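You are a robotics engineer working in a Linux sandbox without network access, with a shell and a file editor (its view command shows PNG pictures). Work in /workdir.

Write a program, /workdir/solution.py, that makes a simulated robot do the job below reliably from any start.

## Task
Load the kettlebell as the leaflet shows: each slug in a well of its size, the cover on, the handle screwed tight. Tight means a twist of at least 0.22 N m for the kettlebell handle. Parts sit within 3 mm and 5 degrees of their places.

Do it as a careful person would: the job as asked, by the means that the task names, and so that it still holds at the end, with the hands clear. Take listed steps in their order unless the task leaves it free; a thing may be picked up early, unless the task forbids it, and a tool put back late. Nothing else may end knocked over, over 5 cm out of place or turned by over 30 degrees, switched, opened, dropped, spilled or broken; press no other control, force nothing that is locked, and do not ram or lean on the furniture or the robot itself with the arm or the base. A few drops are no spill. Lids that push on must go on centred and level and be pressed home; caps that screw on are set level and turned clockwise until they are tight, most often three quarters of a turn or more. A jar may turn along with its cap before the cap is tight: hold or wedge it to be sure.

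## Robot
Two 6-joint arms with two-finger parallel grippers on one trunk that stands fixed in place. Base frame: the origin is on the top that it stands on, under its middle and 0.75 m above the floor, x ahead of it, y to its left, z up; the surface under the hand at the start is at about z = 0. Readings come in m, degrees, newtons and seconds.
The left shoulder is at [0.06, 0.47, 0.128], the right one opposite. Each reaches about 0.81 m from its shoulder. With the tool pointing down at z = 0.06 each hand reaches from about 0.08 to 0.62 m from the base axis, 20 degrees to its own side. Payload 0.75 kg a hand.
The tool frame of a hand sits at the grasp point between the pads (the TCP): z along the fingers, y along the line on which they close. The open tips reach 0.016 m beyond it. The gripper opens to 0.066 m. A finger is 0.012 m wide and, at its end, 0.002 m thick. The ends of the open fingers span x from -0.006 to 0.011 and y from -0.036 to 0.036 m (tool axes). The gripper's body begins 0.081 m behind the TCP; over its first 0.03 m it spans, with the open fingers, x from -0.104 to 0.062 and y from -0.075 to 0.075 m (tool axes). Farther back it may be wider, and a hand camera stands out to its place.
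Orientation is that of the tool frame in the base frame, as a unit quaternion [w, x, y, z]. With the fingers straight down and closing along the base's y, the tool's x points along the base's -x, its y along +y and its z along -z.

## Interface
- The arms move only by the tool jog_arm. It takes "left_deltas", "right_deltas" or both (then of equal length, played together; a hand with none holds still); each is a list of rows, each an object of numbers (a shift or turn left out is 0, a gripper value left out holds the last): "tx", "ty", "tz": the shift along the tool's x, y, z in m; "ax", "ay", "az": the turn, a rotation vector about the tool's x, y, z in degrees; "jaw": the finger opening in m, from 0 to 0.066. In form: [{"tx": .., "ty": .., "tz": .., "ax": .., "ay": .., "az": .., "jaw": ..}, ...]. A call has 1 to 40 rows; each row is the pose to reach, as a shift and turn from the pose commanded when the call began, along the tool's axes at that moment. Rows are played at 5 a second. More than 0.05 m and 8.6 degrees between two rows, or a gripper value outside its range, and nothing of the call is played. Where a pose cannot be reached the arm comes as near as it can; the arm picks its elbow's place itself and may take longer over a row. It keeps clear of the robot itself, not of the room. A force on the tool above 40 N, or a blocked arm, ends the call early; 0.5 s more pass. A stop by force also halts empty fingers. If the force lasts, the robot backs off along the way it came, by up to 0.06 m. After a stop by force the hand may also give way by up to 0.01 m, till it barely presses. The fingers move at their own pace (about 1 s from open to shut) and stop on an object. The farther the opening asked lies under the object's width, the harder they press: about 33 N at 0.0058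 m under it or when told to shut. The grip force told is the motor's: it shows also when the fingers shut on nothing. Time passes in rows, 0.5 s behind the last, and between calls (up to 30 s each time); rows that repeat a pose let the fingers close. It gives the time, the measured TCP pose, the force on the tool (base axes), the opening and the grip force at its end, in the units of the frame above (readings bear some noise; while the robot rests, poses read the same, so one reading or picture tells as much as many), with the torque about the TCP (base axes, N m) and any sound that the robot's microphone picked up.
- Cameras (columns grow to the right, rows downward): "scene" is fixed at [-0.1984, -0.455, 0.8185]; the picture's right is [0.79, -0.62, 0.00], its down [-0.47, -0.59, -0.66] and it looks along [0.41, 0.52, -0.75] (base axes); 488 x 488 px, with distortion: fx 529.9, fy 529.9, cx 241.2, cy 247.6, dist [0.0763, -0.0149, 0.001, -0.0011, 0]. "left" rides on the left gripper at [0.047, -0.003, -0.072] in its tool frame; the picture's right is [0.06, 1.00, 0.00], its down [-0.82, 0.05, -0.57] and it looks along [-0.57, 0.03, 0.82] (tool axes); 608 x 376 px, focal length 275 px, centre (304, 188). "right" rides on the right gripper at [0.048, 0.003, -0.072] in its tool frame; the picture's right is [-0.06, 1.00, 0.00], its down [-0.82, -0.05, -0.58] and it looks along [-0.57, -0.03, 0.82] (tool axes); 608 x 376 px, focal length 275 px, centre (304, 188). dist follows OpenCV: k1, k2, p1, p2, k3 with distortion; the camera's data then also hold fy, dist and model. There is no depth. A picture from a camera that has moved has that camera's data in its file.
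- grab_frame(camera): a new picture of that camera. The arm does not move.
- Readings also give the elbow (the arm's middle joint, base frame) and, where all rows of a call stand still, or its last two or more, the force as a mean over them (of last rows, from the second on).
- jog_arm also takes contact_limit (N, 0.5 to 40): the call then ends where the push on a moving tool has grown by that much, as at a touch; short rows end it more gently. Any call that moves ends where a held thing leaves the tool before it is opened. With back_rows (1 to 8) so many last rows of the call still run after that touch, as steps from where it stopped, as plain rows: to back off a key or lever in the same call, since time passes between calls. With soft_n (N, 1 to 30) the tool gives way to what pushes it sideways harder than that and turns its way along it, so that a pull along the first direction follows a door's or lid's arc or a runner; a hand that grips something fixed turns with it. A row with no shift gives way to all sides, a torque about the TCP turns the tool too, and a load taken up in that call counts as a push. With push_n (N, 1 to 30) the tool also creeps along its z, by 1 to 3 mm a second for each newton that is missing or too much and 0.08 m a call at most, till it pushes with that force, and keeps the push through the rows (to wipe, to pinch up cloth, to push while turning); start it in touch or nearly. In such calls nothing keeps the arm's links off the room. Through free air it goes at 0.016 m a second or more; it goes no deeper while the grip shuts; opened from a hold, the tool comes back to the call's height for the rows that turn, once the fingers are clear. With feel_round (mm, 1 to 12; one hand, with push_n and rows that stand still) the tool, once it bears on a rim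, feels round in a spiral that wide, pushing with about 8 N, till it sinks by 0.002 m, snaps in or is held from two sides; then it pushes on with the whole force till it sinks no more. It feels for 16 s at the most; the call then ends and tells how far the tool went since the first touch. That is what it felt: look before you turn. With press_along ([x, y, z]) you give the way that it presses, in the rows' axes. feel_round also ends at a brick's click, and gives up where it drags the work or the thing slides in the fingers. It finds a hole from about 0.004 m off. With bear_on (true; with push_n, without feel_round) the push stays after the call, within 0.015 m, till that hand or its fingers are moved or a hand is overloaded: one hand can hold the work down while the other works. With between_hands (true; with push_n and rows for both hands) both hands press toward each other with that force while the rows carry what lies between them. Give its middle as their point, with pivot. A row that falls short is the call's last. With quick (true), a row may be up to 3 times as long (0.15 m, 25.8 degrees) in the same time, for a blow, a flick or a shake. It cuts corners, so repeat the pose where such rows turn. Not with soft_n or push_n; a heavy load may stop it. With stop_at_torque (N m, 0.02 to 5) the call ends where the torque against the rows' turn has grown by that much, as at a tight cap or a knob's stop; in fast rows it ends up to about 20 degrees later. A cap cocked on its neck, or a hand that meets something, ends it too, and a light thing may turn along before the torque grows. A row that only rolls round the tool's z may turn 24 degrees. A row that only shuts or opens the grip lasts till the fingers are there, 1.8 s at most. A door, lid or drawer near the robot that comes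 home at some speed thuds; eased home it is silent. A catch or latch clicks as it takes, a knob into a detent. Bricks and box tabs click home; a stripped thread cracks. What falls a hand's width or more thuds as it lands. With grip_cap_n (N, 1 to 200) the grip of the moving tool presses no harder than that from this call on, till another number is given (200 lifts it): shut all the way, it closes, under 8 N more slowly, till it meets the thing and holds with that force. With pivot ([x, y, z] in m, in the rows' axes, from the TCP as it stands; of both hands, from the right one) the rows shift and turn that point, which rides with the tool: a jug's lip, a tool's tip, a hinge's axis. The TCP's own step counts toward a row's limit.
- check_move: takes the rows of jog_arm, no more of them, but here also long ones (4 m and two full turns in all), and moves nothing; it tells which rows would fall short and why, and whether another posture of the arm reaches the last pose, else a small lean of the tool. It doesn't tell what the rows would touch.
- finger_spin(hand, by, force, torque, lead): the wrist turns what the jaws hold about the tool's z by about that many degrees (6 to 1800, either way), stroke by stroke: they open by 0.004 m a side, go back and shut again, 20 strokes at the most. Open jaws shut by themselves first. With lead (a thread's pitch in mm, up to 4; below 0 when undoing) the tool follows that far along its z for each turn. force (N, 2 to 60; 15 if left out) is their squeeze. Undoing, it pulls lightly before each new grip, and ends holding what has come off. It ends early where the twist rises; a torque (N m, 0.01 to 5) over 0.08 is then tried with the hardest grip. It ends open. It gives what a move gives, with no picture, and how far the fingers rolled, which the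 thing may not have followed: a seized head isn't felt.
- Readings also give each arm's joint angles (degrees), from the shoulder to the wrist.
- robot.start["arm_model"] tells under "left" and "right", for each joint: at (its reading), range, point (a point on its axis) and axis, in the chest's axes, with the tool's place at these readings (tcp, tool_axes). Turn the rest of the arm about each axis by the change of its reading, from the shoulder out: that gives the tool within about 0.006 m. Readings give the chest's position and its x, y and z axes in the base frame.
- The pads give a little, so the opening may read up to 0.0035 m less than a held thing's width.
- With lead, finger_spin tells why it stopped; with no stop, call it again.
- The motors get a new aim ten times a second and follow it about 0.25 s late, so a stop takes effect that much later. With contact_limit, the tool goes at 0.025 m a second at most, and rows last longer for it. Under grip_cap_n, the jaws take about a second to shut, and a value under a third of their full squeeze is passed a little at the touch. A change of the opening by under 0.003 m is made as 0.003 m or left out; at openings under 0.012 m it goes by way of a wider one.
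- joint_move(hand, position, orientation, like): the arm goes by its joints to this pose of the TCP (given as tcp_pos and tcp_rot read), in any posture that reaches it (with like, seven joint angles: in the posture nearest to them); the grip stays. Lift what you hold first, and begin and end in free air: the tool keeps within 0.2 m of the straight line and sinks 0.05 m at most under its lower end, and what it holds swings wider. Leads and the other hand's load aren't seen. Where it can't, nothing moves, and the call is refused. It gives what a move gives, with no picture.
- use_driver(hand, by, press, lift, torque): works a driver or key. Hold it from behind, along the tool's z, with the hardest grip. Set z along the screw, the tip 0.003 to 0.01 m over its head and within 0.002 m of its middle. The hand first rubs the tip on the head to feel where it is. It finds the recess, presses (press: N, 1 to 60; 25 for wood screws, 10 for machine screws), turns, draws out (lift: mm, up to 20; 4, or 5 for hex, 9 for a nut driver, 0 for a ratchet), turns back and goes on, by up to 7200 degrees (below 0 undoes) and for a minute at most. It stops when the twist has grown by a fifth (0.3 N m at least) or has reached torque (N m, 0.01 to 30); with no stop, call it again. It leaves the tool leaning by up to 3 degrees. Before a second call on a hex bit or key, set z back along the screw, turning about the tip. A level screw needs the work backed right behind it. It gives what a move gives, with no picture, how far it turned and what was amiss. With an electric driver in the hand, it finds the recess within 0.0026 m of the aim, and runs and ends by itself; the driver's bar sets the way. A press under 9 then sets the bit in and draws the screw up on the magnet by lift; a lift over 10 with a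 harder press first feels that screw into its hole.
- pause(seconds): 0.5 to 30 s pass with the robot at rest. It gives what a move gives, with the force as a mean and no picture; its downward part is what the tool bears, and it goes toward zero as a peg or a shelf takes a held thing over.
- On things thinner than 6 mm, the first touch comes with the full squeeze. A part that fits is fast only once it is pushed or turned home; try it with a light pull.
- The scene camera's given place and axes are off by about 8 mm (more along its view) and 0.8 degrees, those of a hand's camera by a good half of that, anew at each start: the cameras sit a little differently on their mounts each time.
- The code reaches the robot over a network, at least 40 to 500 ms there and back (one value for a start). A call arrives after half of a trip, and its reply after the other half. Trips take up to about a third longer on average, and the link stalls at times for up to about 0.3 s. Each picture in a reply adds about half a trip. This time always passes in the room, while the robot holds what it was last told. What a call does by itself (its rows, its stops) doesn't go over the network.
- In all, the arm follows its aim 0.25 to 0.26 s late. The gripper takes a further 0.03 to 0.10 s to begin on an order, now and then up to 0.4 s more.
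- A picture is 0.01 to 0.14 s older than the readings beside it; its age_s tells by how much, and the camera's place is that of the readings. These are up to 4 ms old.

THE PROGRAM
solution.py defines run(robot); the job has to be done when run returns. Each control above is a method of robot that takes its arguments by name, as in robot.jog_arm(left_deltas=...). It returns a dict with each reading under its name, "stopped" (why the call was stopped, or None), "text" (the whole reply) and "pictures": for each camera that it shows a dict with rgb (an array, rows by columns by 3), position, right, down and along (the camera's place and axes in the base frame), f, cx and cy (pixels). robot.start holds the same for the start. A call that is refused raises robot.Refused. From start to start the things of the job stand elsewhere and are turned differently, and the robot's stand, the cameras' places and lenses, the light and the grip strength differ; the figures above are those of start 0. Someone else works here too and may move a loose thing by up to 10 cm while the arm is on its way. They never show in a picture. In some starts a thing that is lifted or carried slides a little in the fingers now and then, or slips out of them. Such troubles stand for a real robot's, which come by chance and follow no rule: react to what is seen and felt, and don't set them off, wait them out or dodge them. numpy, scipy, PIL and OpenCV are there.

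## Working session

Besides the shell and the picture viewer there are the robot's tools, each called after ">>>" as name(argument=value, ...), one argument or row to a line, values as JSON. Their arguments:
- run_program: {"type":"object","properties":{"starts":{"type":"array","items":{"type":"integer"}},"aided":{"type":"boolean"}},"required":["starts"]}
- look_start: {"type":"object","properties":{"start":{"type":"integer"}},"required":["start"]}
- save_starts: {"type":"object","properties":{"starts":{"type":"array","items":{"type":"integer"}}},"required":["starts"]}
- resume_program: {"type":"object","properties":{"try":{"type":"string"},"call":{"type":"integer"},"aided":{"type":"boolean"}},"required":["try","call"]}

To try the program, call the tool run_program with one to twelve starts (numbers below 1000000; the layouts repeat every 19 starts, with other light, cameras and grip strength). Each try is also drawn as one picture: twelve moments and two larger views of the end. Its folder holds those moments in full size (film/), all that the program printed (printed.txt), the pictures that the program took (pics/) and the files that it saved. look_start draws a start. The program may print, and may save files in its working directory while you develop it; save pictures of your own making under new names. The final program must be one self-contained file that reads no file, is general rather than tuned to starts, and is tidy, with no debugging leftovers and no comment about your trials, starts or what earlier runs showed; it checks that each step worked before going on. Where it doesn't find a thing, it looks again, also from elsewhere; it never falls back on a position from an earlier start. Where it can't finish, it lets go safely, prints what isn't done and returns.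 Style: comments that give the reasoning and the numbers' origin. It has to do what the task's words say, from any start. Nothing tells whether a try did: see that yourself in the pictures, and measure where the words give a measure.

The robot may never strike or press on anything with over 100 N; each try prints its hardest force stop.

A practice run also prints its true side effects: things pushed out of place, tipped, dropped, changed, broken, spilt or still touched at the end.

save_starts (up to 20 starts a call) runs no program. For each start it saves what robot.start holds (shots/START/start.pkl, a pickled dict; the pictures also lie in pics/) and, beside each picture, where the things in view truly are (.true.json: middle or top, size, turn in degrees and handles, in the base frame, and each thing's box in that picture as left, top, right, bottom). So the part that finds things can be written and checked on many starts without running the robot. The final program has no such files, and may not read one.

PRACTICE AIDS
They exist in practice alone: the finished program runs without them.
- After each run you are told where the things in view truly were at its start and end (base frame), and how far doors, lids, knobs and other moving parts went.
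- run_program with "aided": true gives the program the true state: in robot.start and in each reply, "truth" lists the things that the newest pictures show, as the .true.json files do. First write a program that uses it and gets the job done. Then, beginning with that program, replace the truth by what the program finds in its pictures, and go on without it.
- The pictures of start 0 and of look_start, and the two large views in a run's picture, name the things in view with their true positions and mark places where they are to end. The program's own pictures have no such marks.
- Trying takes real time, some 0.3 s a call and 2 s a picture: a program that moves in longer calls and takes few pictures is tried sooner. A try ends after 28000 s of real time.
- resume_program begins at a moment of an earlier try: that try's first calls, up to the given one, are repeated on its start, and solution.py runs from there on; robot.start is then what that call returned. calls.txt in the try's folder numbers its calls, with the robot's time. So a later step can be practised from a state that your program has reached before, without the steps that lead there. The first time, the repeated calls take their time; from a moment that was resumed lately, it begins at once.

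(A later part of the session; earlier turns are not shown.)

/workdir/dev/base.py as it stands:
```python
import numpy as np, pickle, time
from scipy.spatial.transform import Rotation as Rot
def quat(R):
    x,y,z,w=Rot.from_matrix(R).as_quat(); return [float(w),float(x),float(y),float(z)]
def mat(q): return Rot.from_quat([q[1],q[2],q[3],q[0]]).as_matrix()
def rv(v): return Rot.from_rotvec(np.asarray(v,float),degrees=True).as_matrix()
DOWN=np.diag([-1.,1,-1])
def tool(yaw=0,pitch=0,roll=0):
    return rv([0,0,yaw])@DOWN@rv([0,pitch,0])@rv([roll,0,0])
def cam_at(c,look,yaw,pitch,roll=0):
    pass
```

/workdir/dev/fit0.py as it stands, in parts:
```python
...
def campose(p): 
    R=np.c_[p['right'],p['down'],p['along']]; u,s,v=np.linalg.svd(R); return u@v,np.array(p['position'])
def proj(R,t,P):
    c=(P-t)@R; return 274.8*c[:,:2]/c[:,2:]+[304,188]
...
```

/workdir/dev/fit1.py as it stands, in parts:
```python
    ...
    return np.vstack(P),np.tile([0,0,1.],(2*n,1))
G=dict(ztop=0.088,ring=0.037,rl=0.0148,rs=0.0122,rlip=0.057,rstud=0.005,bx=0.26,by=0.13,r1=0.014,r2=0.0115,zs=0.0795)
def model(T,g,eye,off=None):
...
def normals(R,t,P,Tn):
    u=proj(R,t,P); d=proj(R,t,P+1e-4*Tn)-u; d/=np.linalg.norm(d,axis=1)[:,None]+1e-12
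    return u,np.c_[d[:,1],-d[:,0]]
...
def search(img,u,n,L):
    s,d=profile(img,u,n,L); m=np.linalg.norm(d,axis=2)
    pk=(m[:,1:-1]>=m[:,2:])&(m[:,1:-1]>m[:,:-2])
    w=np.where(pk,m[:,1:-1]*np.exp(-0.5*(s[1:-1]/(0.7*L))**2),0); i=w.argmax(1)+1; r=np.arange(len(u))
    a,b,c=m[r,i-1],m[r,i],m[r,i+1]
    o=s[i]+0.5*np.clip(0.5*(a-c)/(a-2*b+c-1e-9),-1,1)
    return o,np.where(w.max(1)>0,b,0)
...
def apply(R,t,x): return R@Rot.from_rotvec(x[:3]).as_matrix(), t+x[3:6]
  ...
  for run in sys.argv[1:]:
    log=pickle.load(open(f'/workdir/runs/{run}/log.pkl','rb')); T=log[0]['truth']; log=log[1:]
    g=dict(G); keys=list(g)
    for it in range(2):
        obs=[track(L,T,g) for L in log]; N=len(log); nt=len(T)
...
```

```bash
cd /workdir; cat > dev/fit2.py <<'E'
import sys; sys.path.insert(0,'/workdir/dev')
from fit1 import *
def chain(h,q):
    s=1 if h=='right' else -1
    pts=np.array([[0,0,0],[0,0,0],[0.0596,0,0.3],[0.0596,0,0.5],[0.0596,0,0.6],[0.0596,0,0.7047]])+[0.06,-0.47*s,0.128]
    ax=np.array([[0,0,s],[0,1,0],[0,1,0],[0,0,s],[0,1,0],[0,0,s]],float)
    R=np.eye(3);t=np.zeros(3);P=[];A=[]
    for p,a,x in zip(pts,ax,q):
        P.append(R@p+t);A.append(R@a); Rj=rv(a*x); t=t+R@(p-Rj@p); R=R@Rj
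    return R,R@np.array([0.1196,-0.47*s,0.9278])+t,np.array(P),np.array(A)
def grav(h,q):
    R,p,P,A=chain(h,q)
    com=[(P[1]+P[2])/2,(P[2]+P[3])/2,(P[3]+P[4])/2,(P[4]+P[5])/2,P[5]+0.03*R[:,2]]; m=[0.8,0.3,0.4,0.1,0.6]; j0=[1,2,3,4,5]
    tau=np.zeros(6)
    for c,mm,j in zip(com,m,j0):
        for k in range(j+1): tau[k]+=A[k]@np.cross(c-P[k],[0,0,-9.8*mm])
    return tau
def pred(h,o,v,use):
    q=np.delete(o['read'][h+'_joint angles'],2)
    d=dict(zip(use,np.split(v,np.cumsum([SZ[u] for u in use])[:-1])))
    dq=d.get('off',np.zeros(6)).copy()
    if 'sag' in d: dq[1:5]+=d['sag']*grav(h,q)[1:5]
    if 'play' in d: dq[1:5]+=d['play']*np.tanh(grav(h,q)[1:5]/0.05)
    if 'gain' in d: dq+=d['gain']*(q-[60,25,55,0,95,0])/100
    Ra,pa=chain(h,q)[:2]; Rb,pb=chain(h,q+dq)[:2]
    R0,t0=o['cam']; dR=Rb@Ra.T; R=dR@R0; t=pb+dR@(t0-pa)
    if 'mount' in d: t=t+R@d['mount'][3:]/1000; R=R@rv(d['mount'][:3])
    if 'base' in d: B=rv(d['base'][:3]); c=chain(h,q)[2][0]; R=B@R; t=B@(t-c)+c+d['base'][3:]/1000
    return R,t
SZ=dict(off=6,sag=4,play=4,mount=6,base=6,gain=6)
def res(h,O,v,use):
    out=[]
    for o in O:
        R,t=pred(h,o,v,use); tgt=np.array([0,-0.05,0.2])
        out.append(np.r_[Rot.from_matrix(R.T@o['R']).as_rotvec(degrees=True)*3,(t+R@tgt-o['t']-o['R']@tgt)*1000])
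    return np.array(out)
if __name__=='__main__':
  np.set_printoptions(precision=2)
  for run in sys.argv[1:]:
    A=pickle.load(open(f'/workdir/runs/{run}/true.pkl','rb'))
    for h in ('left','right'):
        O=[o for o in A if o['hand']==h]
        q=np.delete(O[0]['read'][h+'_joint angles'],2); R,p=chain(h,q)[:2]
        print(run,h,len(O),'fk',(p-O[0]['read'][h+'_tcp_pos'])*1000)
        for use in (['mount'],['mount','off'],['mount','off','sag'],['mount','off','base']):
            n=sum(SZ[u] for u in use)
            v=least_squares(lambda v:np.r_[res(h,O,v,use).ravel(),v*0.03],np.zeros(n),loss='soft_l1',f_scale=0.3).x
            r=np.median(np.abs(res(h,O,v,use)),axis=0)
            print('  ',use,'rot',r[:3]/3,'pos',r[3:],'\n        v',v)
E
python3 dev/fit2.py 004_start17 004_start5 004_start3
```

```text
004_start17 left 15 fk [-0.36 -0.03 -0.53]
   ['mount'] rot [0.34 0.25 0.14] pos [1.46 0.65 0.3 ] 
        v [ 0.18 -0.2   0.26  1.26  0.52 -0.45]
   ['mount', 'off'] rot [0.04 0.05 0.02] pos [0.2  0.12 0.1 ] 
        v [ 0.5   1.12 -2.21 -1.68  0.49 -1.8  -0.    0.32 -0.4  -0.54  0.52 -2.79]
   ['mount', 'off', 'sag'] rot [0.06 0.05 0.01] pos [0.15 0.1  0.16] 
        v [ 0.49 -0.13 -0.47  0.19  0.76 -2.22  0.    0.67 -0.31 -0.58  0.5  -0.66 -0.04 -0.02 -0.36 -0.  ]
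   ['mount', 'off', 'base'] rot [0.03 0.03 0.01] pos [0.09 0.08 0.1 ] 
        v [ 0.49  0.09 -0.79 -0.16 -0.2  -0.85  0.1  -0.19 -0.01 -0.6   0.42 -0.87  0.22  0.17 -0.1   2.01 -0.43  1.09]
004_start17 right 15 fk [-0.4  -0.03  0.24]
   ['mount'] rot [0.87 1.19 0.41] pos [2.63 2.21 1.78] 
        v [ -0.44   0.17   1.96  -1.43  -3.82 -13.66]
   ['mount', 'off'] rot [0.13 0.09 0.05] pos [0.35 0.36 0.51] 
        v [  0.2   -1.54   3.2   -5.17   0.94 -13.07   1.06  -0.36   0.77  -0.86  -2.3   -1.4 ]
   ['mount', 'off', 'sag'] rot [0.23 0.08 0.04] pos [0.22 0.22 0.05] 
        v [  0.17  -1.18   2.54  -5.54   0.45 -12.76   1.01  -1.1    1.46  -0.77  -2.4   -0.68   0.09  -0.16   0.42  -0.17]
   ['mount', 'off', 'base'] rot [0.02 0.02 0.02] pos [0.05 0.08 0.09] 
        v [  0.32  -0.69   1.53  -6.17   1.11 -12.17   0.08   0.01   0.13  -0.68  -2.4   -0.36  -0.25  -0.18   0.09  -7.79  -0.51   1.88]
004_start5 left 12 fk [-0.01 -0.01 -0.32]
   ['mount'] rot [0.39 0.37 0.32] pos [0.83 1.39 0.47] 
        v [ 0.42  0.59 -0.87 -0.11  7.85 -2.86]
   ['mount', 'off'] rot [0.16 0.21 0.13] pos [0.19 0.12 0.48] 
        v [-0.27 -0.98  1.02  1.27  4.45 -0.77 -0.61 -0.15 -0.18  0.94  0.68  1.77]
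   ['mount', 'off', 'sag'] rot [0.15 0.16 0.17] pos [0.21 0.14 0.37] 
        v [-0.3  -0.96  0.97  1.28  5.4  -2.23 -0.6   0.52  2.03  0.92  0.42  1.73 -0.09 -0.58 -0.51 -0.17]
   ['mount', 'off', 'base'] rot [0.17 0.15 0.09] pos [0.13 0.14 0.53] 
        v [-0.34 -2.19  2.57  2.92  4.89 -1.66 -0.03  1.56 -0.18  0.83  0.74  4.29 -1.58 -0.71  0.03  4.17  1.75 -1.1 ]
004_start5 right 11 fk [ 0.12  0.05 -0.77]
   ['mount'] rot [0.93 0.32 0.31] pos [5.54 1.2  0.82] 
        v [-0.15 -0.67 -1.93 -1.36  7.46 -7.93]
   ['mount', 'off'] rot [0.26 0.18 0.09] pos [0.87 0.42 0.88] 
        v [ -0.16   2.19  -3.58  -1.71   2.39 -12.42  -0.55   0.69  -0.81  -0.97   1.76   2.14]
   ['mount', 'off', 'sag'] rot [0.22 0.13 0.06] pos [0.21 0.14 0.46] 
        v [ -0.26   1.41  -2.37  -0.83   3.95 -14.62  -0.53   1.2   -2.14  -1.06   1.66   0.72  -0.04   0.42  -1.93  -1.03]
   ['mount', 'off', 'base'] rot [0.12 0.11 0.07] pos [0.16 0.2  0.29] 
        v [-0.31  0.65 -1.06  0.31  0.23 -9.84 -0.02  1.23 -0.2  -1.38  1.77 -0.41  1.09  0.08 -0.01  3.93  1.11  3.29]
004_start3 left 9 fk [-0.34 -0.32  0.13]
   ['mount'] rot [0.32 0.32 0.17] pos [1.89 1.29 0.67] 
        v [ 2.02  0.63 -2.29 -8.61  4.58 -1.03]
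   ['mount', 'off'] rot [0.08 0.05 0.05] pos [0.12 0.16 0.18] 
        v [ 0.12 -2.18  2.57 -4.1  -0.05  1.11 -0.68 -0.69  0.97  2.11 -0.75  4.9 ]
   ['mount', 'off', 'sag'] rot [0.07 0.03 0.05] pos [0.16 0.24 0.24] 
        v [ 0.17 -1.02  0.96 -5.76 -0.17  1.56 -0.7  -0.91  1.29  2.15 -0.74  2.91  0.02 -0.09  0.4   0.15]
   ['mount', 'off', 'base'] rot [0.03 0.05 0.03] pos [0.11 0.29 0.19] 
        v [ 0.11  0.21 -0.79 -7.44  1.23 -0.51 -0.34 -0.12  0.62  2.4  -0.68  0.83 -0.12 -0.44  0.34  0.33  1.33 -1.87]
004_start3 right 9 fk [ 0.42 -0.14 -0.51]
   ['mount'] rot [0.5  0.41 0.37] pos [3.3  1.05 0.69] 
        v [-0.19 -0.92 -1.07 -6.97 -3.06  8.49]
   ['mount', 'off'] rot [0.03 0.11 0.09] pos [0.67 0.34 0.82] 
        v [ 0.38  1.51 -2.05 -7.16 -2.99  1.94 -0.15  0.69 -0.07 -0.89  1.1   1.62]
   ['mount', 'off', 'sag'] rot [0.12 0.07 0.06] pos [0.13 0.11 0.46] 
        v [ 0.12 -0.43  0.75 -4.4  -2.31  0.38 -0.21  0.8  -0.38 -0.78  0.95 -1.81  0.    0.14 -1.32 -0.56]
   ['mount', 'off', 'base'] rot [0.04 0.03 0.02] pos [0.08 0.17 0.07] 
        v [ 0.4  -0.15  0.51 -5.14 -4.1   4.9   0.14  0.33  0.47 -0.3   1.07 -0.88 -0.29 -0.6   0.14  6.74 -1.25  2.6 ]
```

```bash
cd /workdir; mkdir -p src
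cat > dev/kin.py <<'E'
from base import *
def Rz(a):
    c,s=np.cos(a),np.sin(a); return np.array([[c,-s,0],[s,c,0],[0,0,1.]])
def Ry(a):
    c,s=np.cos(a),np.sin(a); return np.array([[c,0,s],[0,1,0],[-s,0,c]])
def fk(h,q):
    s=1 if h=='right' else -1; q=np.radians(q); A=Rz(s*q[0]); B=A@Ry(q[1]); C=A@Ry(q[1]+q[2]); R=C@Rz(s*q[3])@Ry(q[4])@Rz(s*q[5])
    return R,np.array([0.06,-0.47*s,0.128])+B@[0.0596,0,0.3]+C@[0,0,0.3]+R@[0,0,0.1998]
def ik(h,R,p):
    s=1 if h=='right' else -1; d=p-R[:,2]*0.1998-[0.06,-0.47*s,0.128]; az=np.arctan2(d[1],d[0]); r=np.hypot(d[0],d[1])
    a=np.hypot(0.0596,0.3); al=np.arctan2(0.0596,0.3); c=(d@d-a*a-0.09)/(0.6*a)
    if c>np.cos(np.radians(18)): return None
    g=np.arccos(c); q2=np.arctan2(r,d[2])-np.arctan2(0.3*np.sin(g),a+0.3*c)-al; q3=al+g
    M=(Rz(az)@Ry(q2+q3)).T@R
    q=np.degrees([s*az,q2,q3,s*np.arctan2(M[1,2],M[0,2]),np.arccos(M[2,2]),s*np.arctan2(M[2,1],-M[2,0])])
    if q[4]>122 or q[4]<15 or abs(q[5])>170 or abs(q[3])>165 or q[1]>66: return None
    return q
class A:
    def __init__(s,robot,h):
        s.robot=robot; s.h=h; s.r=robot.start; s.Rc,s.pc=s.read()
    def read(s): return mat(s.r[s.h+'_tcp_rot']),np.array(s.r[s.h+'_tcp_pos'])
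    def q(s): return np.delete(s.r[s.h+'_joint angles'],2)
    def rows(s,poses,jaw=None,**k):
        for i in range(0,len(poses),40):
            rows=[]
            for R,p in poses[i:i+40]:
                d=s.Rc.T@(p-s.pc); a=Rot.from_matrix(s.Rc.T@R).as_rotvec(degrees=True)
                rows.append(dict(zip(('tx','ty','tz','ax','ay','az'),map(float,np.r_[d,a]))))
                if jaw is not None: rows[-1]['jaw']=jaw
            s.r=s.robot.jog_arm(**{s.h+'_deltas':rows},**k); s.Rc,s.pc=R,p
            if s.r['stopped']: print('STOP',s.r['stopped'])
        return s.r
    def goq(s,q1,step=0.035):
        q0=ik(s.h,s.Rc,s.pc); q0=s.q() if q0 is None else q0
        L=np.linalg.norm(fk(s.h,q1)[1]-s.pc); n=int(max(L*1.3/step,np.abs(q1-q0).sum()/7.5,2))+1
        return s.rows([fk(s.h,q0+(q1-q0)*t) for t in np.linspace(0,1,n+1)[1:]])
    def jaw(s,w): return s.rows([(s.Rc,s.pc)],jaw=w)
E
cat > solution.py <<'E'
import sys; sys.path.insert(0,'/workdir/dev')
from kin import *
def run(robot):
    log=[]; mot=[]
    T={t['name']:t for t in robot.start['truth']}
    rng=np.random.default_rng(2)
    arms={h:A(robot,h) for h in ('left','right')}
    def shot(a,tag):
        g=robot.grab_frame(camera=a.h)
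        log.append(dict(hand=a.h,tag=tag,read={k:v for k,v in a.r.items() if k not in('pictures','truth')},pic=g['pictures'][a.h],truth=g['truth']))
    park=np.array([5,-10,85,0,100,0.])
    for a in arms.values(): a.goq(park)
    g=robot.grab_frame(camera='scene'); log.append(dict(hand='scene',pic=g['pictures']['scene'],truth=robot.start['truth']))
    b=np.array(T['kettlebell body']['centre'])
    for h,s in (('left',1),('right',-1)):
        a=arms[h]; views=[]
        tg=[b]*7+([(b+np.array(T[n]['centre'])*2)/3 for n in ('kettlebell cover','kettlebell handle') for k in range(4)] if s<0 else [])
        for c in tg:
            for k in range(300):
                R=rv([0,0,-s*60+rng.uniform(-50,50)])@rv([0,-rng.uniform(0,35),0])@DOWN@rv([0,0,rng.uniform(-160,160)])
                d=R@np.array([-0.22,0,0.97]); cam=np.r_[c[:2],0.07]-d*rng.uniform(0.22,0.3); p=cam-R@np.array([0.047,0,-0.072])
                q=ik(h,R,p)
                if q is not None and p[2]>0.21 and q[2]>38 and q[4]<118 and p[0]>0.13: views.append(q); break
        views.sort(key=lambda q:q[5])
        for k,q in enumerate(views):
            a.goq(q); a.rows([(a.Rc,a.pc)]); shot(a,'view')
        q=ik(h,tool(-s*50),np.array([b[0],0.15*s,0.25])); a.goq(q)
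        for w in (0.066,0.044,0.022,0.0):
            a.jaw(w); shot(a,'finger')
        a.jaw(0.066)
        if h=='left':
            q=ik(h,tool(-s*50),np.array([b[0]-0.03,0.08*s,0.19])); a.goq(q)
            for j in range(6):
                for d in (0,2,1,0.25,0.25,-0.25,-0.25,-0.5,-0.5,-0.5,-0.5,-0.5,-1):
                    q=q.copy(); q[j]+=d*(0.5 if j<3 else 1); a.rows([fk(h,q)]); mot.append((j,d,q,ik(h,*a.read()),a.q(),a.r[h+'_ft_force']))
        a.goq(park)
    pickle.dump(log,open('log.pkl','wb')); pickle.dump(mot,open('mot.pkl','wb'))
E
```

```text
(no output)
```

>>> run_program(
  starts=[2,25,13,10],
  aided=true,
)

```text
start 2: the program ran to its end; ended at 216 s after 170 calls; force stops 0; side effects: none; picture: runs/005_start2/film.png
truly, at the start (base frame, m): kettlebell body middle [0.333, 0.02, 0.075], turned -91.0 degrees; thick steel slug middle [0.267, 0.24, 0.046], turned -90.0 degrees; thin brass slug middle [0.278, 0.197, 0.046], turned -39.0 degrees; thick steel slug middle [0.422, 0.206, 0.046], turned 130.0 degrees; thick steel slug middle [0.411, 0.143, 0.046], turned 177.0 degrees; thin brass slug middle [0.491, 0.183, 0.046], turned -74.0 degrees; kettlebell cover middle [0.261, -0.196, 0.033], turned -178.0 degrees; kettlebell handle middle [0.441, -0.146, 0.074], turned -91.0 degrees; kettlebell board middle [0.373, 0.02, 0.011], turned -91.0 degrees; red gym shorts middle [0.536, 0.478, 0.032], its own corners (two of the hem, then the upper outer ends) [[0.494, 0.488, 0.001], [0.501, 0.364, 0.002], [0.607, 0.36, 0.006], [0.634, 0.488, 0.002]], the middle of its top edge [0.563, 0.403, 0.001], 18% lying open; kettlebell leaflet middle [0.624, 0.016, 0.133], turned -91.0 degrees
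truly, at the end (base frame, m): kettlebell body middle [0.333, 0.02, 0.075], turned -91.0 degrees; thick steel slug middle [0.267, 0.24, 0.046], turned -90.0 degrees; thin brass slug middle [0.278, 0.197, 0.046], turned -39.0 degrees; thick steel slug middle [0.422, 0.206, 0.046], turned 130.0 degrees; thick steel slug middle [0.411, 0.143, 0.046], turned 177.0 degrees; thin brass slug middle [0.491, 0.183, 0.046], turned -74.0 degrees; kettlebell cover middle [0.261, -0.196, 0.033], turned -178.0 degrees; kettlebell handle middle [0.441, -0.146, 0.074], turned -91.0 degrees; red gym shorts middle [0.536, 0.478, 0.032], its own corners (two of the hem, then the upper outer ends) [[0.494, 0.488, 0.001], [0.501, 0.364, 0.002], [0.607, 0.36, 0.006], [0.634, 0.488, 0.002]], the middle of its top edge [0.563, 0.403, 0.001], 18% lying open

start 25: the program ran to its end; ended at 228 s after 170 calls; force stops 0; side effects: none; picture: runs/005_start25/film.png
truly, at the start (base frame, m): kettlebell body middle [0.185, -0.034, 0.075], turned -91.0 degrees; thick steel slug middle [0.231, 0.209, 0.046], turned -132.0 degrees; thin brass slug middle [0.157, 0.246, 0.034], turned 133.0 degrees; thick steel slug middle [0.216, 0.146, 0.046], turned -23.0 degrees; thick steel slug middle [0.298, 0.033, 0.046], turned 178.0 degrees; thin brass slug middle [0.323, 0.099, 0.046], turned -156.0 degrees; kettlebell cover middle [0.12, -0.241, 0.035], turned -58.0 degrees; kettlebell handle middle [0.325, -0.246, 0.029], turned -110.0 degrees; kettlebell leaflet middle [0.484, -0.041, 0.133], turned -91.0 degrees; kettlebell board middle [0.225, -0.035, 0.011], turned -91.0 degrees; red gym shorts middle [0.394, 0.425, 0.032], its own corners (two of the hem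, then the upper outer ends) [[0.351, 0.434, 0.001], [0.359, 0.31, 0.002], [0.465, 0.307, 0.006], [0.491, 0.435, 0.002]], the middle of its top edge [0.421, 0.35, 0.001], 18% lying open
truly, at the end (base frame, m): kettlebell body middle [0.185, -0.034, 0.075], turned -91.0 degrees; thick steel slug middle [0.231, 0.209, 0.046], turned -132.0 degrees; thin brass slug middle [0.157, 0.246, 0.034], turned 133.0 degrees; thick steel slug middle [0.216, 0.146, 0.046], turned -23.0 degrees; thick steel slug middle [0.298, 0.033, 0.046], turned 178.0 degrees; thin brass slug middle [0.323, 0.099, 0.046], turned -156.0 degrees; kettlebell cover middle [0.12, -0.241, 0.035], turned -58.0 degrees; kettlebell handle middle [0.325, -0.246, 0.029], turned -110.0 degrees; red gym shorts middle [0.394, 0.425, 0.032], its own corners (two of the hem, then the upper outer ends) [[0.351, 0.434, 0.001], [0.359, 0.31, 0.002], [0.465, 0.307, 0.006], [0.491, 0.435, 0.002]], the middle of its top edge [0.421, 0.35, 0.001], 18% lying open

start 13: the program ran to its end; ended at 225 s after 170 calls; force stops 0; side effects: none; picture: runs/005_start13/film.png
truly, at the start (base frame, m): kettlebell body middle [0.21, 0.009, 0.075], turned -96.0 degrees; thick steel slug middle [0.066, -0.077, 0.014], turned 84.0 degrees; thin brass slug middle [0.17, 0.311, 0.011], turned -12.0 degrees; thick steel slug middle [0.383, 0.219, 0.046], turned 84.0 degrees; thick steel slug middle [0.314, 0.118, 0.046], turned -172.0 degrees; thin brass slug middle [0.337, 0.026, 0.046], turned 22.0 degrees; kettlebell cover middle [0.134, -0.233, 0.032], turned -36.0 degrees; kettlebell handle middle [0.304, -0.166, 0.074], turned -96.0 degrees; kettlebell leaflet middle [0.505, -0.023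, 0.133], turned -96.0 degrees; kettlebell board middle [0.25, 0.005, 0.011], turned -96.0 degrees; red gym shorts middle [0.453, 0.45, 0.032], its own corners (two of the hem, then the upper outer ends) [[0.411, 0.463, 0.001], [0.41, 0.339, 0.002], [0.515, 0.327, 0.006], [0.551, 0.453, 0.002]], the middle of its top edge [0.474, 0.373, 0.001], 18% lying open
truly, at the end (base frame, m): kettlebell body middle [0.21, 0.009, 0.075], turned -96.0 degrees; thick steel slug middle [0.066, -0.077, 0.014], turned 84.0 degrees; thin brass slug middle [0.17, 0.311, 0.011], turned -12.0 degrees; thick steel slug middle [0.383, 0.219, 0.046], turned 84.0 degrees; thick steel slug middle [0.314, 0.118, 0.046], turned -172.0 degrees; thin brass slug middle [0.337, 0.026, 0.046], turned 22.0 degrees; kettlebell cover middle [0.134, -0.233, 0.032], turned -36.0 degrees; kettlebell handle middle [0.304, -0.166, 0.074], turned -96.0 degrees; red gym shorts middle [0.453, 0.45, 0.032], its own corners (two of the hem, then the upper outer ends) [[0.411, 0.463, 0.001], [0.41, 0.339, 0.002], [0.515, 0.327, 0.006], [0.551, 0.453, 0.002]], the middle of its top edge [0.474, 0.373, 0.001], 18% lying open

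start 10: the program ran to its end; ended at 202 s after 171 calls; force stops 0; side effects: none; picture: runs/005_start10/film.png
truly, at the start (base frame, m): kettlebell body middle [0.186, 0.0, 0.075], turned -95.0 degrees; thick steel slug middle [0.335, 0.29, 0.014], turned 178.0 degrees; thin brass slug middle [0.096, 0.179, 0.034], turned -76.0 degrees; thick steel slug middle [0.354, 0.192, 0.046], turned -162.0 degrees; thick steel slug middle [0.332, -0.034, 0.046], turned 154.0 degrees; thin brass slug middle [0.236, 0.152, 0.046], turned 6.0 degrees; kettlebell cover middle [0.064, -0.148, 0.033], turned 179.0 degrees; kettlebell handle middle [0.306, -0.179, 0.029], turned -118.0 degrees; kettlebell leaflet middle [0.484, -0.028, 0.133], turned -95.0 degrees; kettlebell board middle [0.226, -0.004, 0.011], turned -95.0 degrees; red gym shorts middle [0.431, 0.421, 0.032], its own corners (two of the hem, then the upper outer ends) [[0.389, 0.434, 0.001], [0.389, 0.31, 0.001], [0.492, 0.297, 0.006], [0.529, 0.422, 0.002]], the middle of its top edge [0.451, 0.344, 0.001], 18% lying open
truly, at the end (base frame, m): kettlebell body middle [0.186, 0.0, 0.075], turned -95.0 degrees; thick steel slug middle [0.335, 0.29, 0.014], turned 178.0 degrees; thin brass slug middle [0.096, 0.179, 0.034], turned -76.0 degrees; thick steel slug middle [0.354, 0.192, 0.046], turned -162.0 degrees; thick steel slug middle [0.332, -0.034, 0.046], turned 154.0 degrees; thin brass slug middle [0.236, 0.152, 0.046], turned 6.0 degrees; kettlebell cover middle [0.064, -0.148, 0.033], turned 179.0 degrees; kettlebell handle middle [0.306, -0.179, 0.029], turned -118.0 degrees; red gym shorts middle [0.431, 0.421, 0.032], its own corners (two of the hem, then the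 upper outer ends) [[0.389, 0.434, 0.001], [0.389, 0.31, 0.001], [0.492, 0.297, 0.006], [0.529, 0.422, 0.002]], the middle of its top edge [0.451, 0.344, 0.001], 18% lying open
```

```bash
cd /workdir; ls runs; python3 - <<'E'
import pickle,numpy as np,glob
np.set_printoptions(precision=2,suppress=True,linewidth=170)
for f in sorted(glob.glob('runs/005*/mot.pkl'))[:2]:
    m=pickle.load(open(f,'rb')); print(f)
    for j in range(6):
        M=[x for x in m if x[0]==j]
        print(j,'cmd ',np.array([x[2][j]-M[0][2][j] for x in M])); print('  read',np.array([x[3][j]-M[0][2][j] for x in M]))
E
```

```text
002_start2
003_start0
004_start17
004_start3
004_start5
005_start10
005_start13
005_start2
005_start25
runs/005_start10/mot.pkl
0 cmd  [ 0.    1.    1.5   1.62  1.75  1.62  1.5   1.25  1.    0.75  0.5   0.25 -0.25]
  read [-0.06  1.    1.34  1.53  1.68  1.68  1.68  1.63  1.28  1.24  0.95  0.41  0.17]
1 cmd  [ 0.    1.    1.5   1.62  1.75  1.62  1.5   1.25  1.    0.75  0.5   0.25 -0.25]
  read [-0.41  0.32  0.89  0.94  0.94  0.94  0.94  1.03  1.03  1.08  1.05  1.06  1.06]
2 cmd  [ 0.    1.    1.5   1.62  1.75  1.62  1.5   1.25  1.    0.75  0.5   0.25 -0.25]
  read [-0.09 -0.06  1.06  1.15  1.19  1.23  1.23  1.23  1.31  1.04  0.65  0.19  0.06]
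3 cmd  [ 0.    2.    3.    3.25  3.5   3.25  3.    2.5   2.    1.5   1.    0.5  -0.5 ]
  read [-0.2   1.4   2.53  2.55  2.97  3.04  3.04  2.3   1.81  1.24  0.84  0.18 -0.47]
4 cmd  [ 0.    2.    3.    3.25  3.5   3.25  3.    2.5   2.    1.5   1.    0.5  -0.5 ]
  read [ 0.31  1.91  2.56  3.11  3.19  3.18  3.17  2.6   2.6   1.86  1.34  0.76 -0.02]
5 cmd  [ 0.    2.    3.    3.25  3.5   3.25  3.    2.5   2.    1.5   1.    0.5  -0.5 ]
  read [ 0.13  1.85  2.68  3.08  3.34  3.34  3.34  2.83  2.32  1.85  1.51  0.64 -0.14]
runs/005_start13/mot.pkl
0 cmd  [ 0.    1.    1.5   1.62  1.75  1.62  1.5   1.25  1.    0.75  0.5   0.25 -0.25]
  read [ 0.27  1.08  1.61  1.75  1.81  1.87  1.87  1.68  1.43  1.17  0.98  0.7  -0.01]
1 cmd  [ 0.    1.    1.5   1.62  1.75  1.62  1.5   1.25  1.    0.75  0.5   0.25 -0.25]
  read [-0.21  0.54  0.92  1.09  1.12  1.12  1.12  1.14  1.11  1.15  1.1   1.21  1.18]
2 cmd  [ 0.    1.    1.5   1.62  1.75  1.62  1.5   1.25  1.    0.75  0.5   0.25 -0.25]
  read [0.1  0.58 1.18 1.22 1.39 1.44 1.44 1.57 1.49 0.93 0.85 0.81 0.63]
3 cmd  [ 0.    2.    3.    3.25  3.5   3.25  3.    2.5   2.    1.5   1.    0.5  -0.5 ]
  read [-0.57  1.14  2.11  2.43  2.74  2.74  2.74  1.93  1.69  1.45  0.63  0.63 -0.91]
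4 cmd  [ 0.    2.    3.    3.25  3.5   3.25  3.    2.5   2.    1.5   1.    0.5  -0.5 ]
  read [0.25 1.53 3.1  3.17 3.17 3.17 3.17 2.85 2.   2.03 1.5  0.9  0.04]
5 cmd  [ 0.    2.    3.    3.25  3.5   3.25  3.    2.5   2.    1.5   1.    0.5  -0.5 ]
  read [0.65 1.71 3.48 3.48 3.48 3.48 3.48 3.08 2.57 2.   1.64 0.99 0.12]
```

```bash
cd /workdir; python3 - <<'E'
import pickle,numpy as np,cv2
L=pickle.load(open('runs/005_start13/log.pkl','rb'))
F=[l for l in L if l.get('tag')=='finger']
g=lambda i:(255*(i/255.)**0.55).astype(np.uint8)[...,::-1]
ims=[g(l['pic']['rgb']) for l in F]
print([(l['hand'],l['read'][l['hand']+'_opening']) for l in F])
a=np.vstack([np.hstack([ims[0],ims[1]]),np.hstack([ims[2],ims[3]])])
cv2.imwrite('v/a.png',cv2.resize(a,None,fx=1.4,fy=1.4,interpolation=cv2.INTER_CUBIC))
E
```

```text
[('left', 0.0661), ('left', 0.044), ('left', 0.0221), ('left', 0.0), ('right', 0.0661), ('right', 0.044), ('right', 0.0221), ('right', 0.0)]
```

View /workdir/v/a.png

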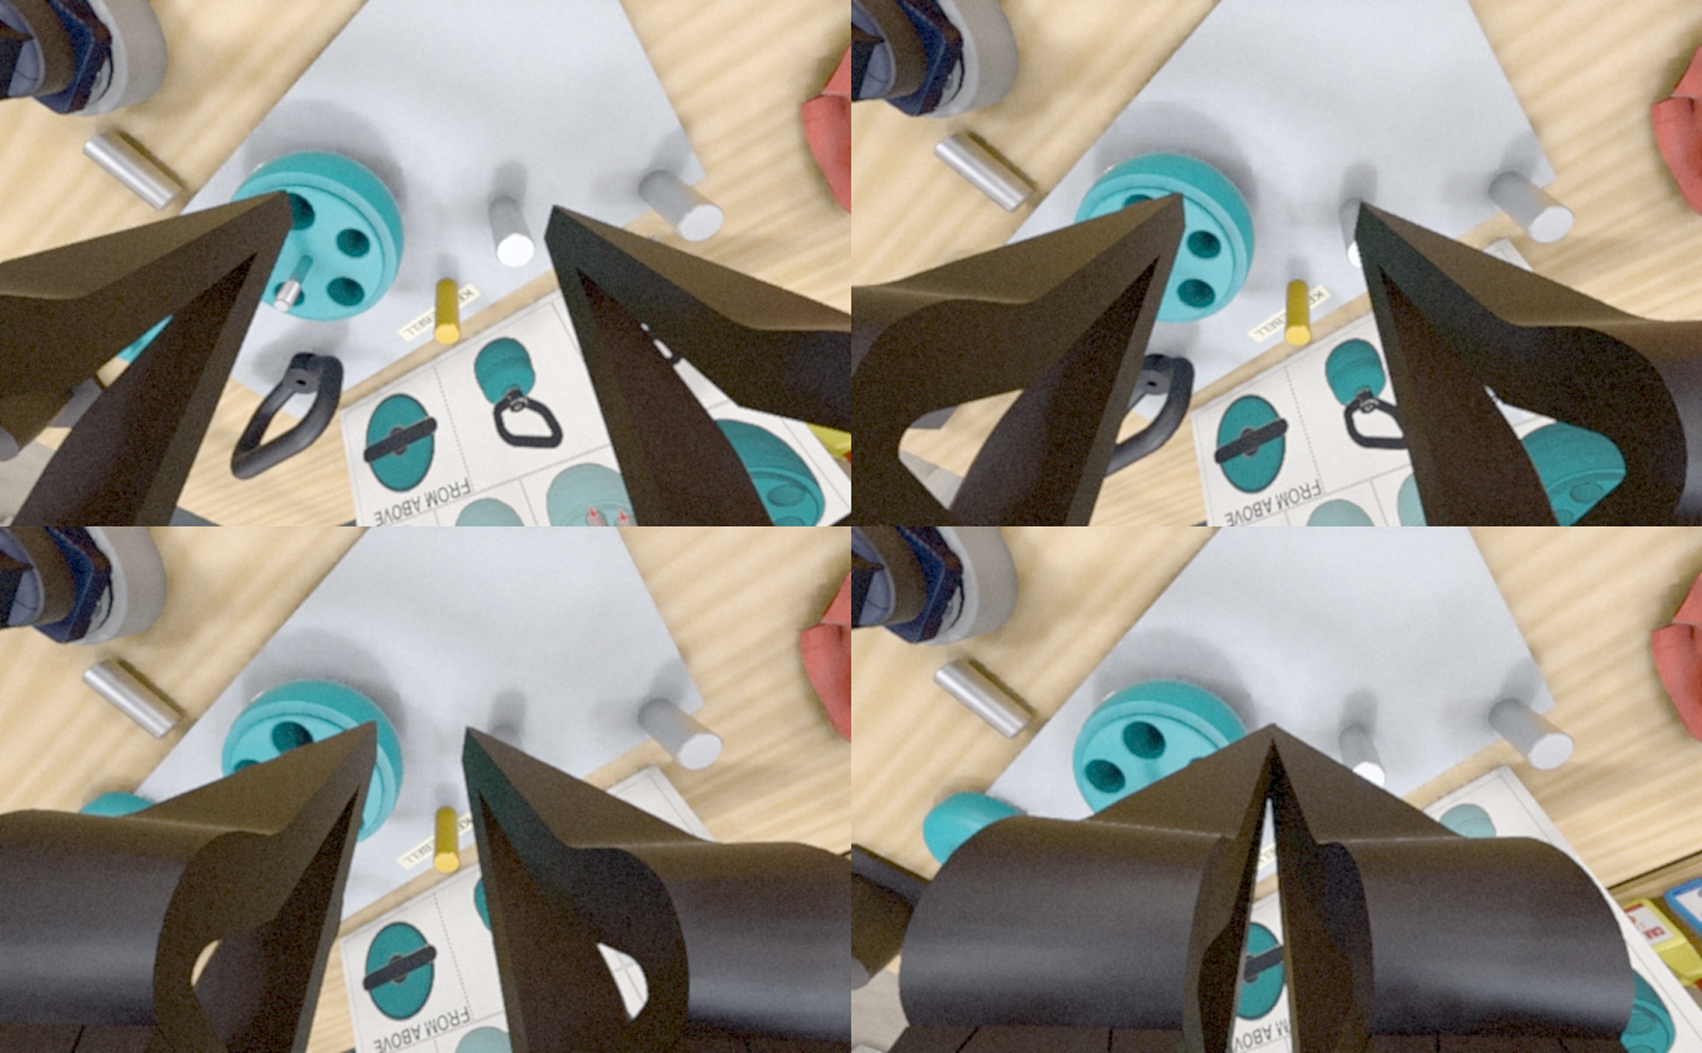

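```bash
cd /workdir; python3 - <<'E'
import re
s=open('dev/fit1.py').read()
s=s.replace("ztop=0.088,ring=0.037,rl=0.0148,rs=0.0122,rlip=0.057,rstud=0.005","ztop=0.0856,ring=0.038,rl=0.0145,rs=0.012,rlip=0.0561,rstud=0.0046").replace("r1=0.014,r2=0.0115","r1=0.01385,r2=0.0113")
s=s.replace("log=log[1:]\n","log=[l for l in log[1:] if l.get('tag')!='finger']\n").replace("for it in range(2):","for it in range(1):")
open('dev/fit1.py','w').write(s)
E
(python3 dev/fit1.py 005_start2 005_start25 & python3 dev/fit1.py 005_start13 005_start10; wait)
sed -i "s/for use in (\['mount'\].*/for use in (['mount','off','base'],):/" dev/fit2.py; python3 dev/fit2.py 005_start2 005_start25 005_start13 005_start10
cat > dev/fing.py <<'E'
import sys; sys.path.insert(0,'/workdir/dev')
from fit1 import *
def nominal(L):
    h=L['hand']; Rt=mat(L['read'][h+'_tcp_rot']); p=np.array(L['read'][h+'_tcp_pos']); R,t=campose(L['pic']); return Rt.T@R,Rt.T@(t-p)
# +y finger: outer edge (2 pts), tip edge (2 pts), lower inner edge (2 pts)
V0=np.array([[0.0065,0.002,0.016],[0.022,0.018,-0.03],[0.0065,0,0.016],[-0.0065,0,0.016],[-0.0065,0,0.016],[-0.03,0,-0.05]])
S=[np.linspace(0.06,0.95,20),np.linspace(0.2,0.8,6),np.linspace(0.05,0.95,24)]
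def fmodel(V,w):
    P=[];T=[];O=[]
    for sg in (-1,1):
        W=(V+[0,w/2,0])*[1,sg,1]
        for k in range(3):
            a,b=W[2*k],W[2*k+1]; P.append(a+S[k][:,None]*(b-a)); T.append(np.tile((b-a)*sg*(1 if k else -1),(len(S[k]),1)))
    return np.vstack(P),np.vstack(T)
def vert(v):
    xa,ya,xb,yb,xc,xd,xe,ye,yd=v
    return np.array([[xa,ya,0.016],[xb,yb,-0.03],[xc,0,0.016],[-xc,0,0.016],[xd,yd,0.016],[xe,ye,-0.05]])
if __name__=='__main__':
    cams=[]
    for run in ('005_start2','005_start25','005_start13','005_start10'):
        log=pickle.load(open(f'/workdir/runs/{run}/log.pkl','rb'))
        for h in ('left','right'):
            F=[l for l in log if l.get('tag')=='finger' and l['hand']==h][:3]; Vw=[l for l in log if l.get('tag')=='view' and l['hand']==h]
            N=[nominal(l) for l in Vw]; R=Rot.from_matrix([n[0] for n in N]).mean().as_matrix(); t=np.mean([n[1] for n in N],0)
            imgs=[np.median([l['pic']['rgb'] for l in Vw],0)]+[l['pic']['rgb'] for l in F[1:]]
            cams.append(dict(R=R,t=t,run=run,h=h,imgs=[np.minimum(cv2.GaussianBlur(i.astype(np.float32),(0,0),0.6),255) for i in imgs],w=[l['read'][h+'_opening'] for l in F]))
    v=np.r_[[0.0065,0.002,0.022,0.018,0.0065,-0.0065,-0.03,0,0],np.zeros(6*len(cams))]
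    for Ls in (30,20,12,8,5,3,2,2):
        obs=[]
        for c,x in zip(cams,v[9:].reshape(-1,6)):
            R,t=apply(c['R'],c['t'],x)
            for img,w in zip(c['imgs'],c['w']):
                P,T=fmodel(vert(v[:9]),w); u,n=normals(R,t,P,T); ok=(u>5).all(1)&(u<[603,371]).all(1)
                g=np.minimum(img.max(2),130 if Ls>4 else 255)[...,None].repeat(3,2)
                o,st=search(g,u[ok],n[ok],Ls); good=st>25; idx=np.flatnonzero(ok)[good]; obs.append((idx,u[idx]+o[good,None]*n[idx],n[idx]))
        def res(v):
            out=[];k=0
            for c,x in zip(cams,v[9:].reshape(-1,6)):
                R,t=apply(c['R'],c['t'],x)
                for w in c['w']:
                    idx,q,n=obs[k];k+=1; out.append(((proj(R,t,fmodel(vert(v[:9]),w)[0][idx])-q)*n).sum(1))
            X=v[9:].reshape(-1,6)
            return np.concatenate(out+[(X/[.01,.01,.01,.005,.005,.005]).ravel()*0.1*Ls/2])
        s=least_squares(res,v,loss='cauchy',f_scale=Ls/5,x_scale=0.001,max_nfev=15); v=s.x; print(Ls,np.median(np.abs(s.fun)),v[:9]*1000)
    np.set_printoptions(precision=2)
    for c,x in zip(cams,v[9:].reshape(-1,6)):
        print(c['run'],c['h'],np.degrees(x[:3]),c['R'].T@x[3:]*1000,'tool',c['R']@np.degrees(x[:3]),x[3:]*1000); c['x']=x
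    pickle.dump((v[:9],cams),open('/workdir/dev/fing.pkl','wb'))
E
python3 dev/fing.py
```

```text
30 0.5944148849162759 [   6.1887    3.5852   16.1743   27.5768 -104.7472   -4.5499  -25.2776    5.7366    0.905 ]
20 0.2921577190414557 [   7.1341    8.8641   16.1264   30.455  -194.5821   -9.5538  -33.772     7.6239    1.0517]
12 0.25986675633458134 [  10.0901    5.4379   18.9626   27.0824 -562.5687   -4.1911  -28.9547    7.7382    0.854 ]
8 0.21431133665180457 [      8.6049       2.6415      17.8523      22.9754 -224047.0845      -1.3447     -25.9854       6.9214       0.0851]
5 0.18817838513338075 [       8.6668        2.9628       17.9457       23.1966 -2240470.8991       -1.5719      -26.1834        6.9947        0.1655]
3 0.15151945616549317 [       8.8465        2.5608       18.0655       22.9247 -2240470.8991       -1.7676      -25.8665        6.8009        0.0865]
2 0.1160798787781257 [       8.8051        2.6795       18.0451       22.957  -2240470.8991       -1.7262      -25.9752        6.8504        0.0789]
2 0.10799519787023704 [       8.7761        2.5178       17.9976       22.8407 49290359.7942       -1.5642      -25.8065        6.8144        0.0473]
005_start2 left [0.16 0.51 0.1 ] [-2.17 -2.76 -3.14] tool [-0.47  0.18 -0.22] [ 3.92 -2.41 -0.98]
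005_start2 right [-0.1   0.    0.18] [-3.24  3.13  3.33] tool [-0.1  -0.1   0.15] [-4.27 -3.5   0.93]
005_start25 left [-0.09  0.12  0.01] [-4.95  1.46 -7.15] tool [-0.11 -0.09 -0.05] [ 2.63 -5.11 -6.69]
005_start25 right [-0.03 -0.16 -0.14] [ 2.62 -3.8   3.62] tool [ 0.21 -0.02 -0.02] [0.86 2.68 5.15]
005_start13 left [0.34 0.55 0.06] [ 0.03 -1.93 -0.54] tool [-0.46  0.37 -0.27] [ 1.89 -0.08  0.67]
005_start13 right [-0.03  0.04  0.18] [-3.46  3.73  1.66] tool [-0.13 -0.04  0.12] [-3.79 -3.69 -0.79]
005_start10 left [0.27 0.17 0.21] [ 1.58  1.92 -0.17] tool [-0.24  0.28  0.07] [-1.37  1.67 -1.25]
005_start10 right [-0.61 -1.    0.05] [-4.09  0.17  0.14] tool [ 0.82 -0.56  0.61] [ 0.02 -4.1   0.02]Traceback (most recent call last):
  File "/workdir/dev/fit1.py", line 83, in <module>
    obs=[track(L,T,g) for L in log]; N=len(log); nt=len(T)
         ~~~~~^^^^^^^
  File "/workdir/dev/fit1.py", line 75, in track
    o,st=search(img,u[ok],n[ok],Ls); good=st>5; idx=np.flatnonzero(ok)[good]; q=u[idx]+o[good,None]*n[idx]
         ~~~~~~^^^^^^^^^^^^^^^^^^^^
  File "/workdir/dev/fit1.py", line 48, in search
    s,d=profile(img,u,n,L); m=np.linalg.norm(d,axis=2)
        ~~~~~~~^^^^^^^^^^^
  File "/workdir/dev/fit1.py", line 43, in profile
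    acc=acc+cv2.remap(img,pts[...,0],pts[...,1],cv2.INTER_CUBIC,borderMode=cv2.BORDER_REPLICATE)/3
            ~~~~~~~~~^^^^^^^^^^^^^^^^^^^^^^^^^^^^^^^^^^^^^^^^^^^^^^^^^^^^^^^^^^^^^^^^^^^^^^^^^^^
cv2.error: OpenCV(4.12.0) /io/opencv/modules/imgproc/src/imgwarp.cpp:1703: error: (-215:Assertion failed) !_map1.empty() in function 'remap'

Traceback (most recent call last):
  File "/workdir/dev/fit1.py", line 83, in <module>
    obs=[track(L,T,g) for L in log]; N=len(log); nt=len(T)
         ~~~~~^^^^^^^
  File "/workdir/dev/fit1.py", line 75, in track
    o,st=search(img,u[ok],n[ok],Ls); good=st>5; idx=np.flatnonzero(ok)[good]; q=u[idx]+o[good,None]*n[idx]
         ~~~~~~^^^^^^^^^^^^^^^^^^^^
  File "/workdir/dev/fit1.py", line 48, in search
    s,d=profile(img,u,n,L); m=np.linalg.norm(d,axis=2)
        ~~~~~~~^^^^^^^^^^^
  File "/workdir/dev/fit1.py", line 43, in profile
    acc=acc+cv2.remap(img,pts[...,0],pts[...,1],cv2.INTER_CUBIC,borderMode=cv2.BORDER_REPLICATE)/3
            ~~~~~~~~~^^^^^^^^^^^^^^^^^^^^^^^^^^^^^^^^^^^^^^^^^^^^^^^^^^^^^^^^^^^^^^^^^^^^^^^^^^^
cv2.error: OpenCV(4.12.0) /io/opencv/modules/imgproc/src/imgwarp.cpp:1703: error: (-215:Assertion failed) !_map1.empty() in function 'remap'

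Traceback (most recent call last):
  File "/workdir/dev/fit2.py", line 40, in <module>
    A=pickle.load(open(f'/workdir/runs/{run}/true.pkl','rb'))
                  ~~~~^^^^^^^^^^^^^^^^^^^^^^^^^^^^^^^^^^^^^^
FileNotFoundError: [Errno 2] No such file or directory: '/workdir/runs/005_start2/true.pkl'
```

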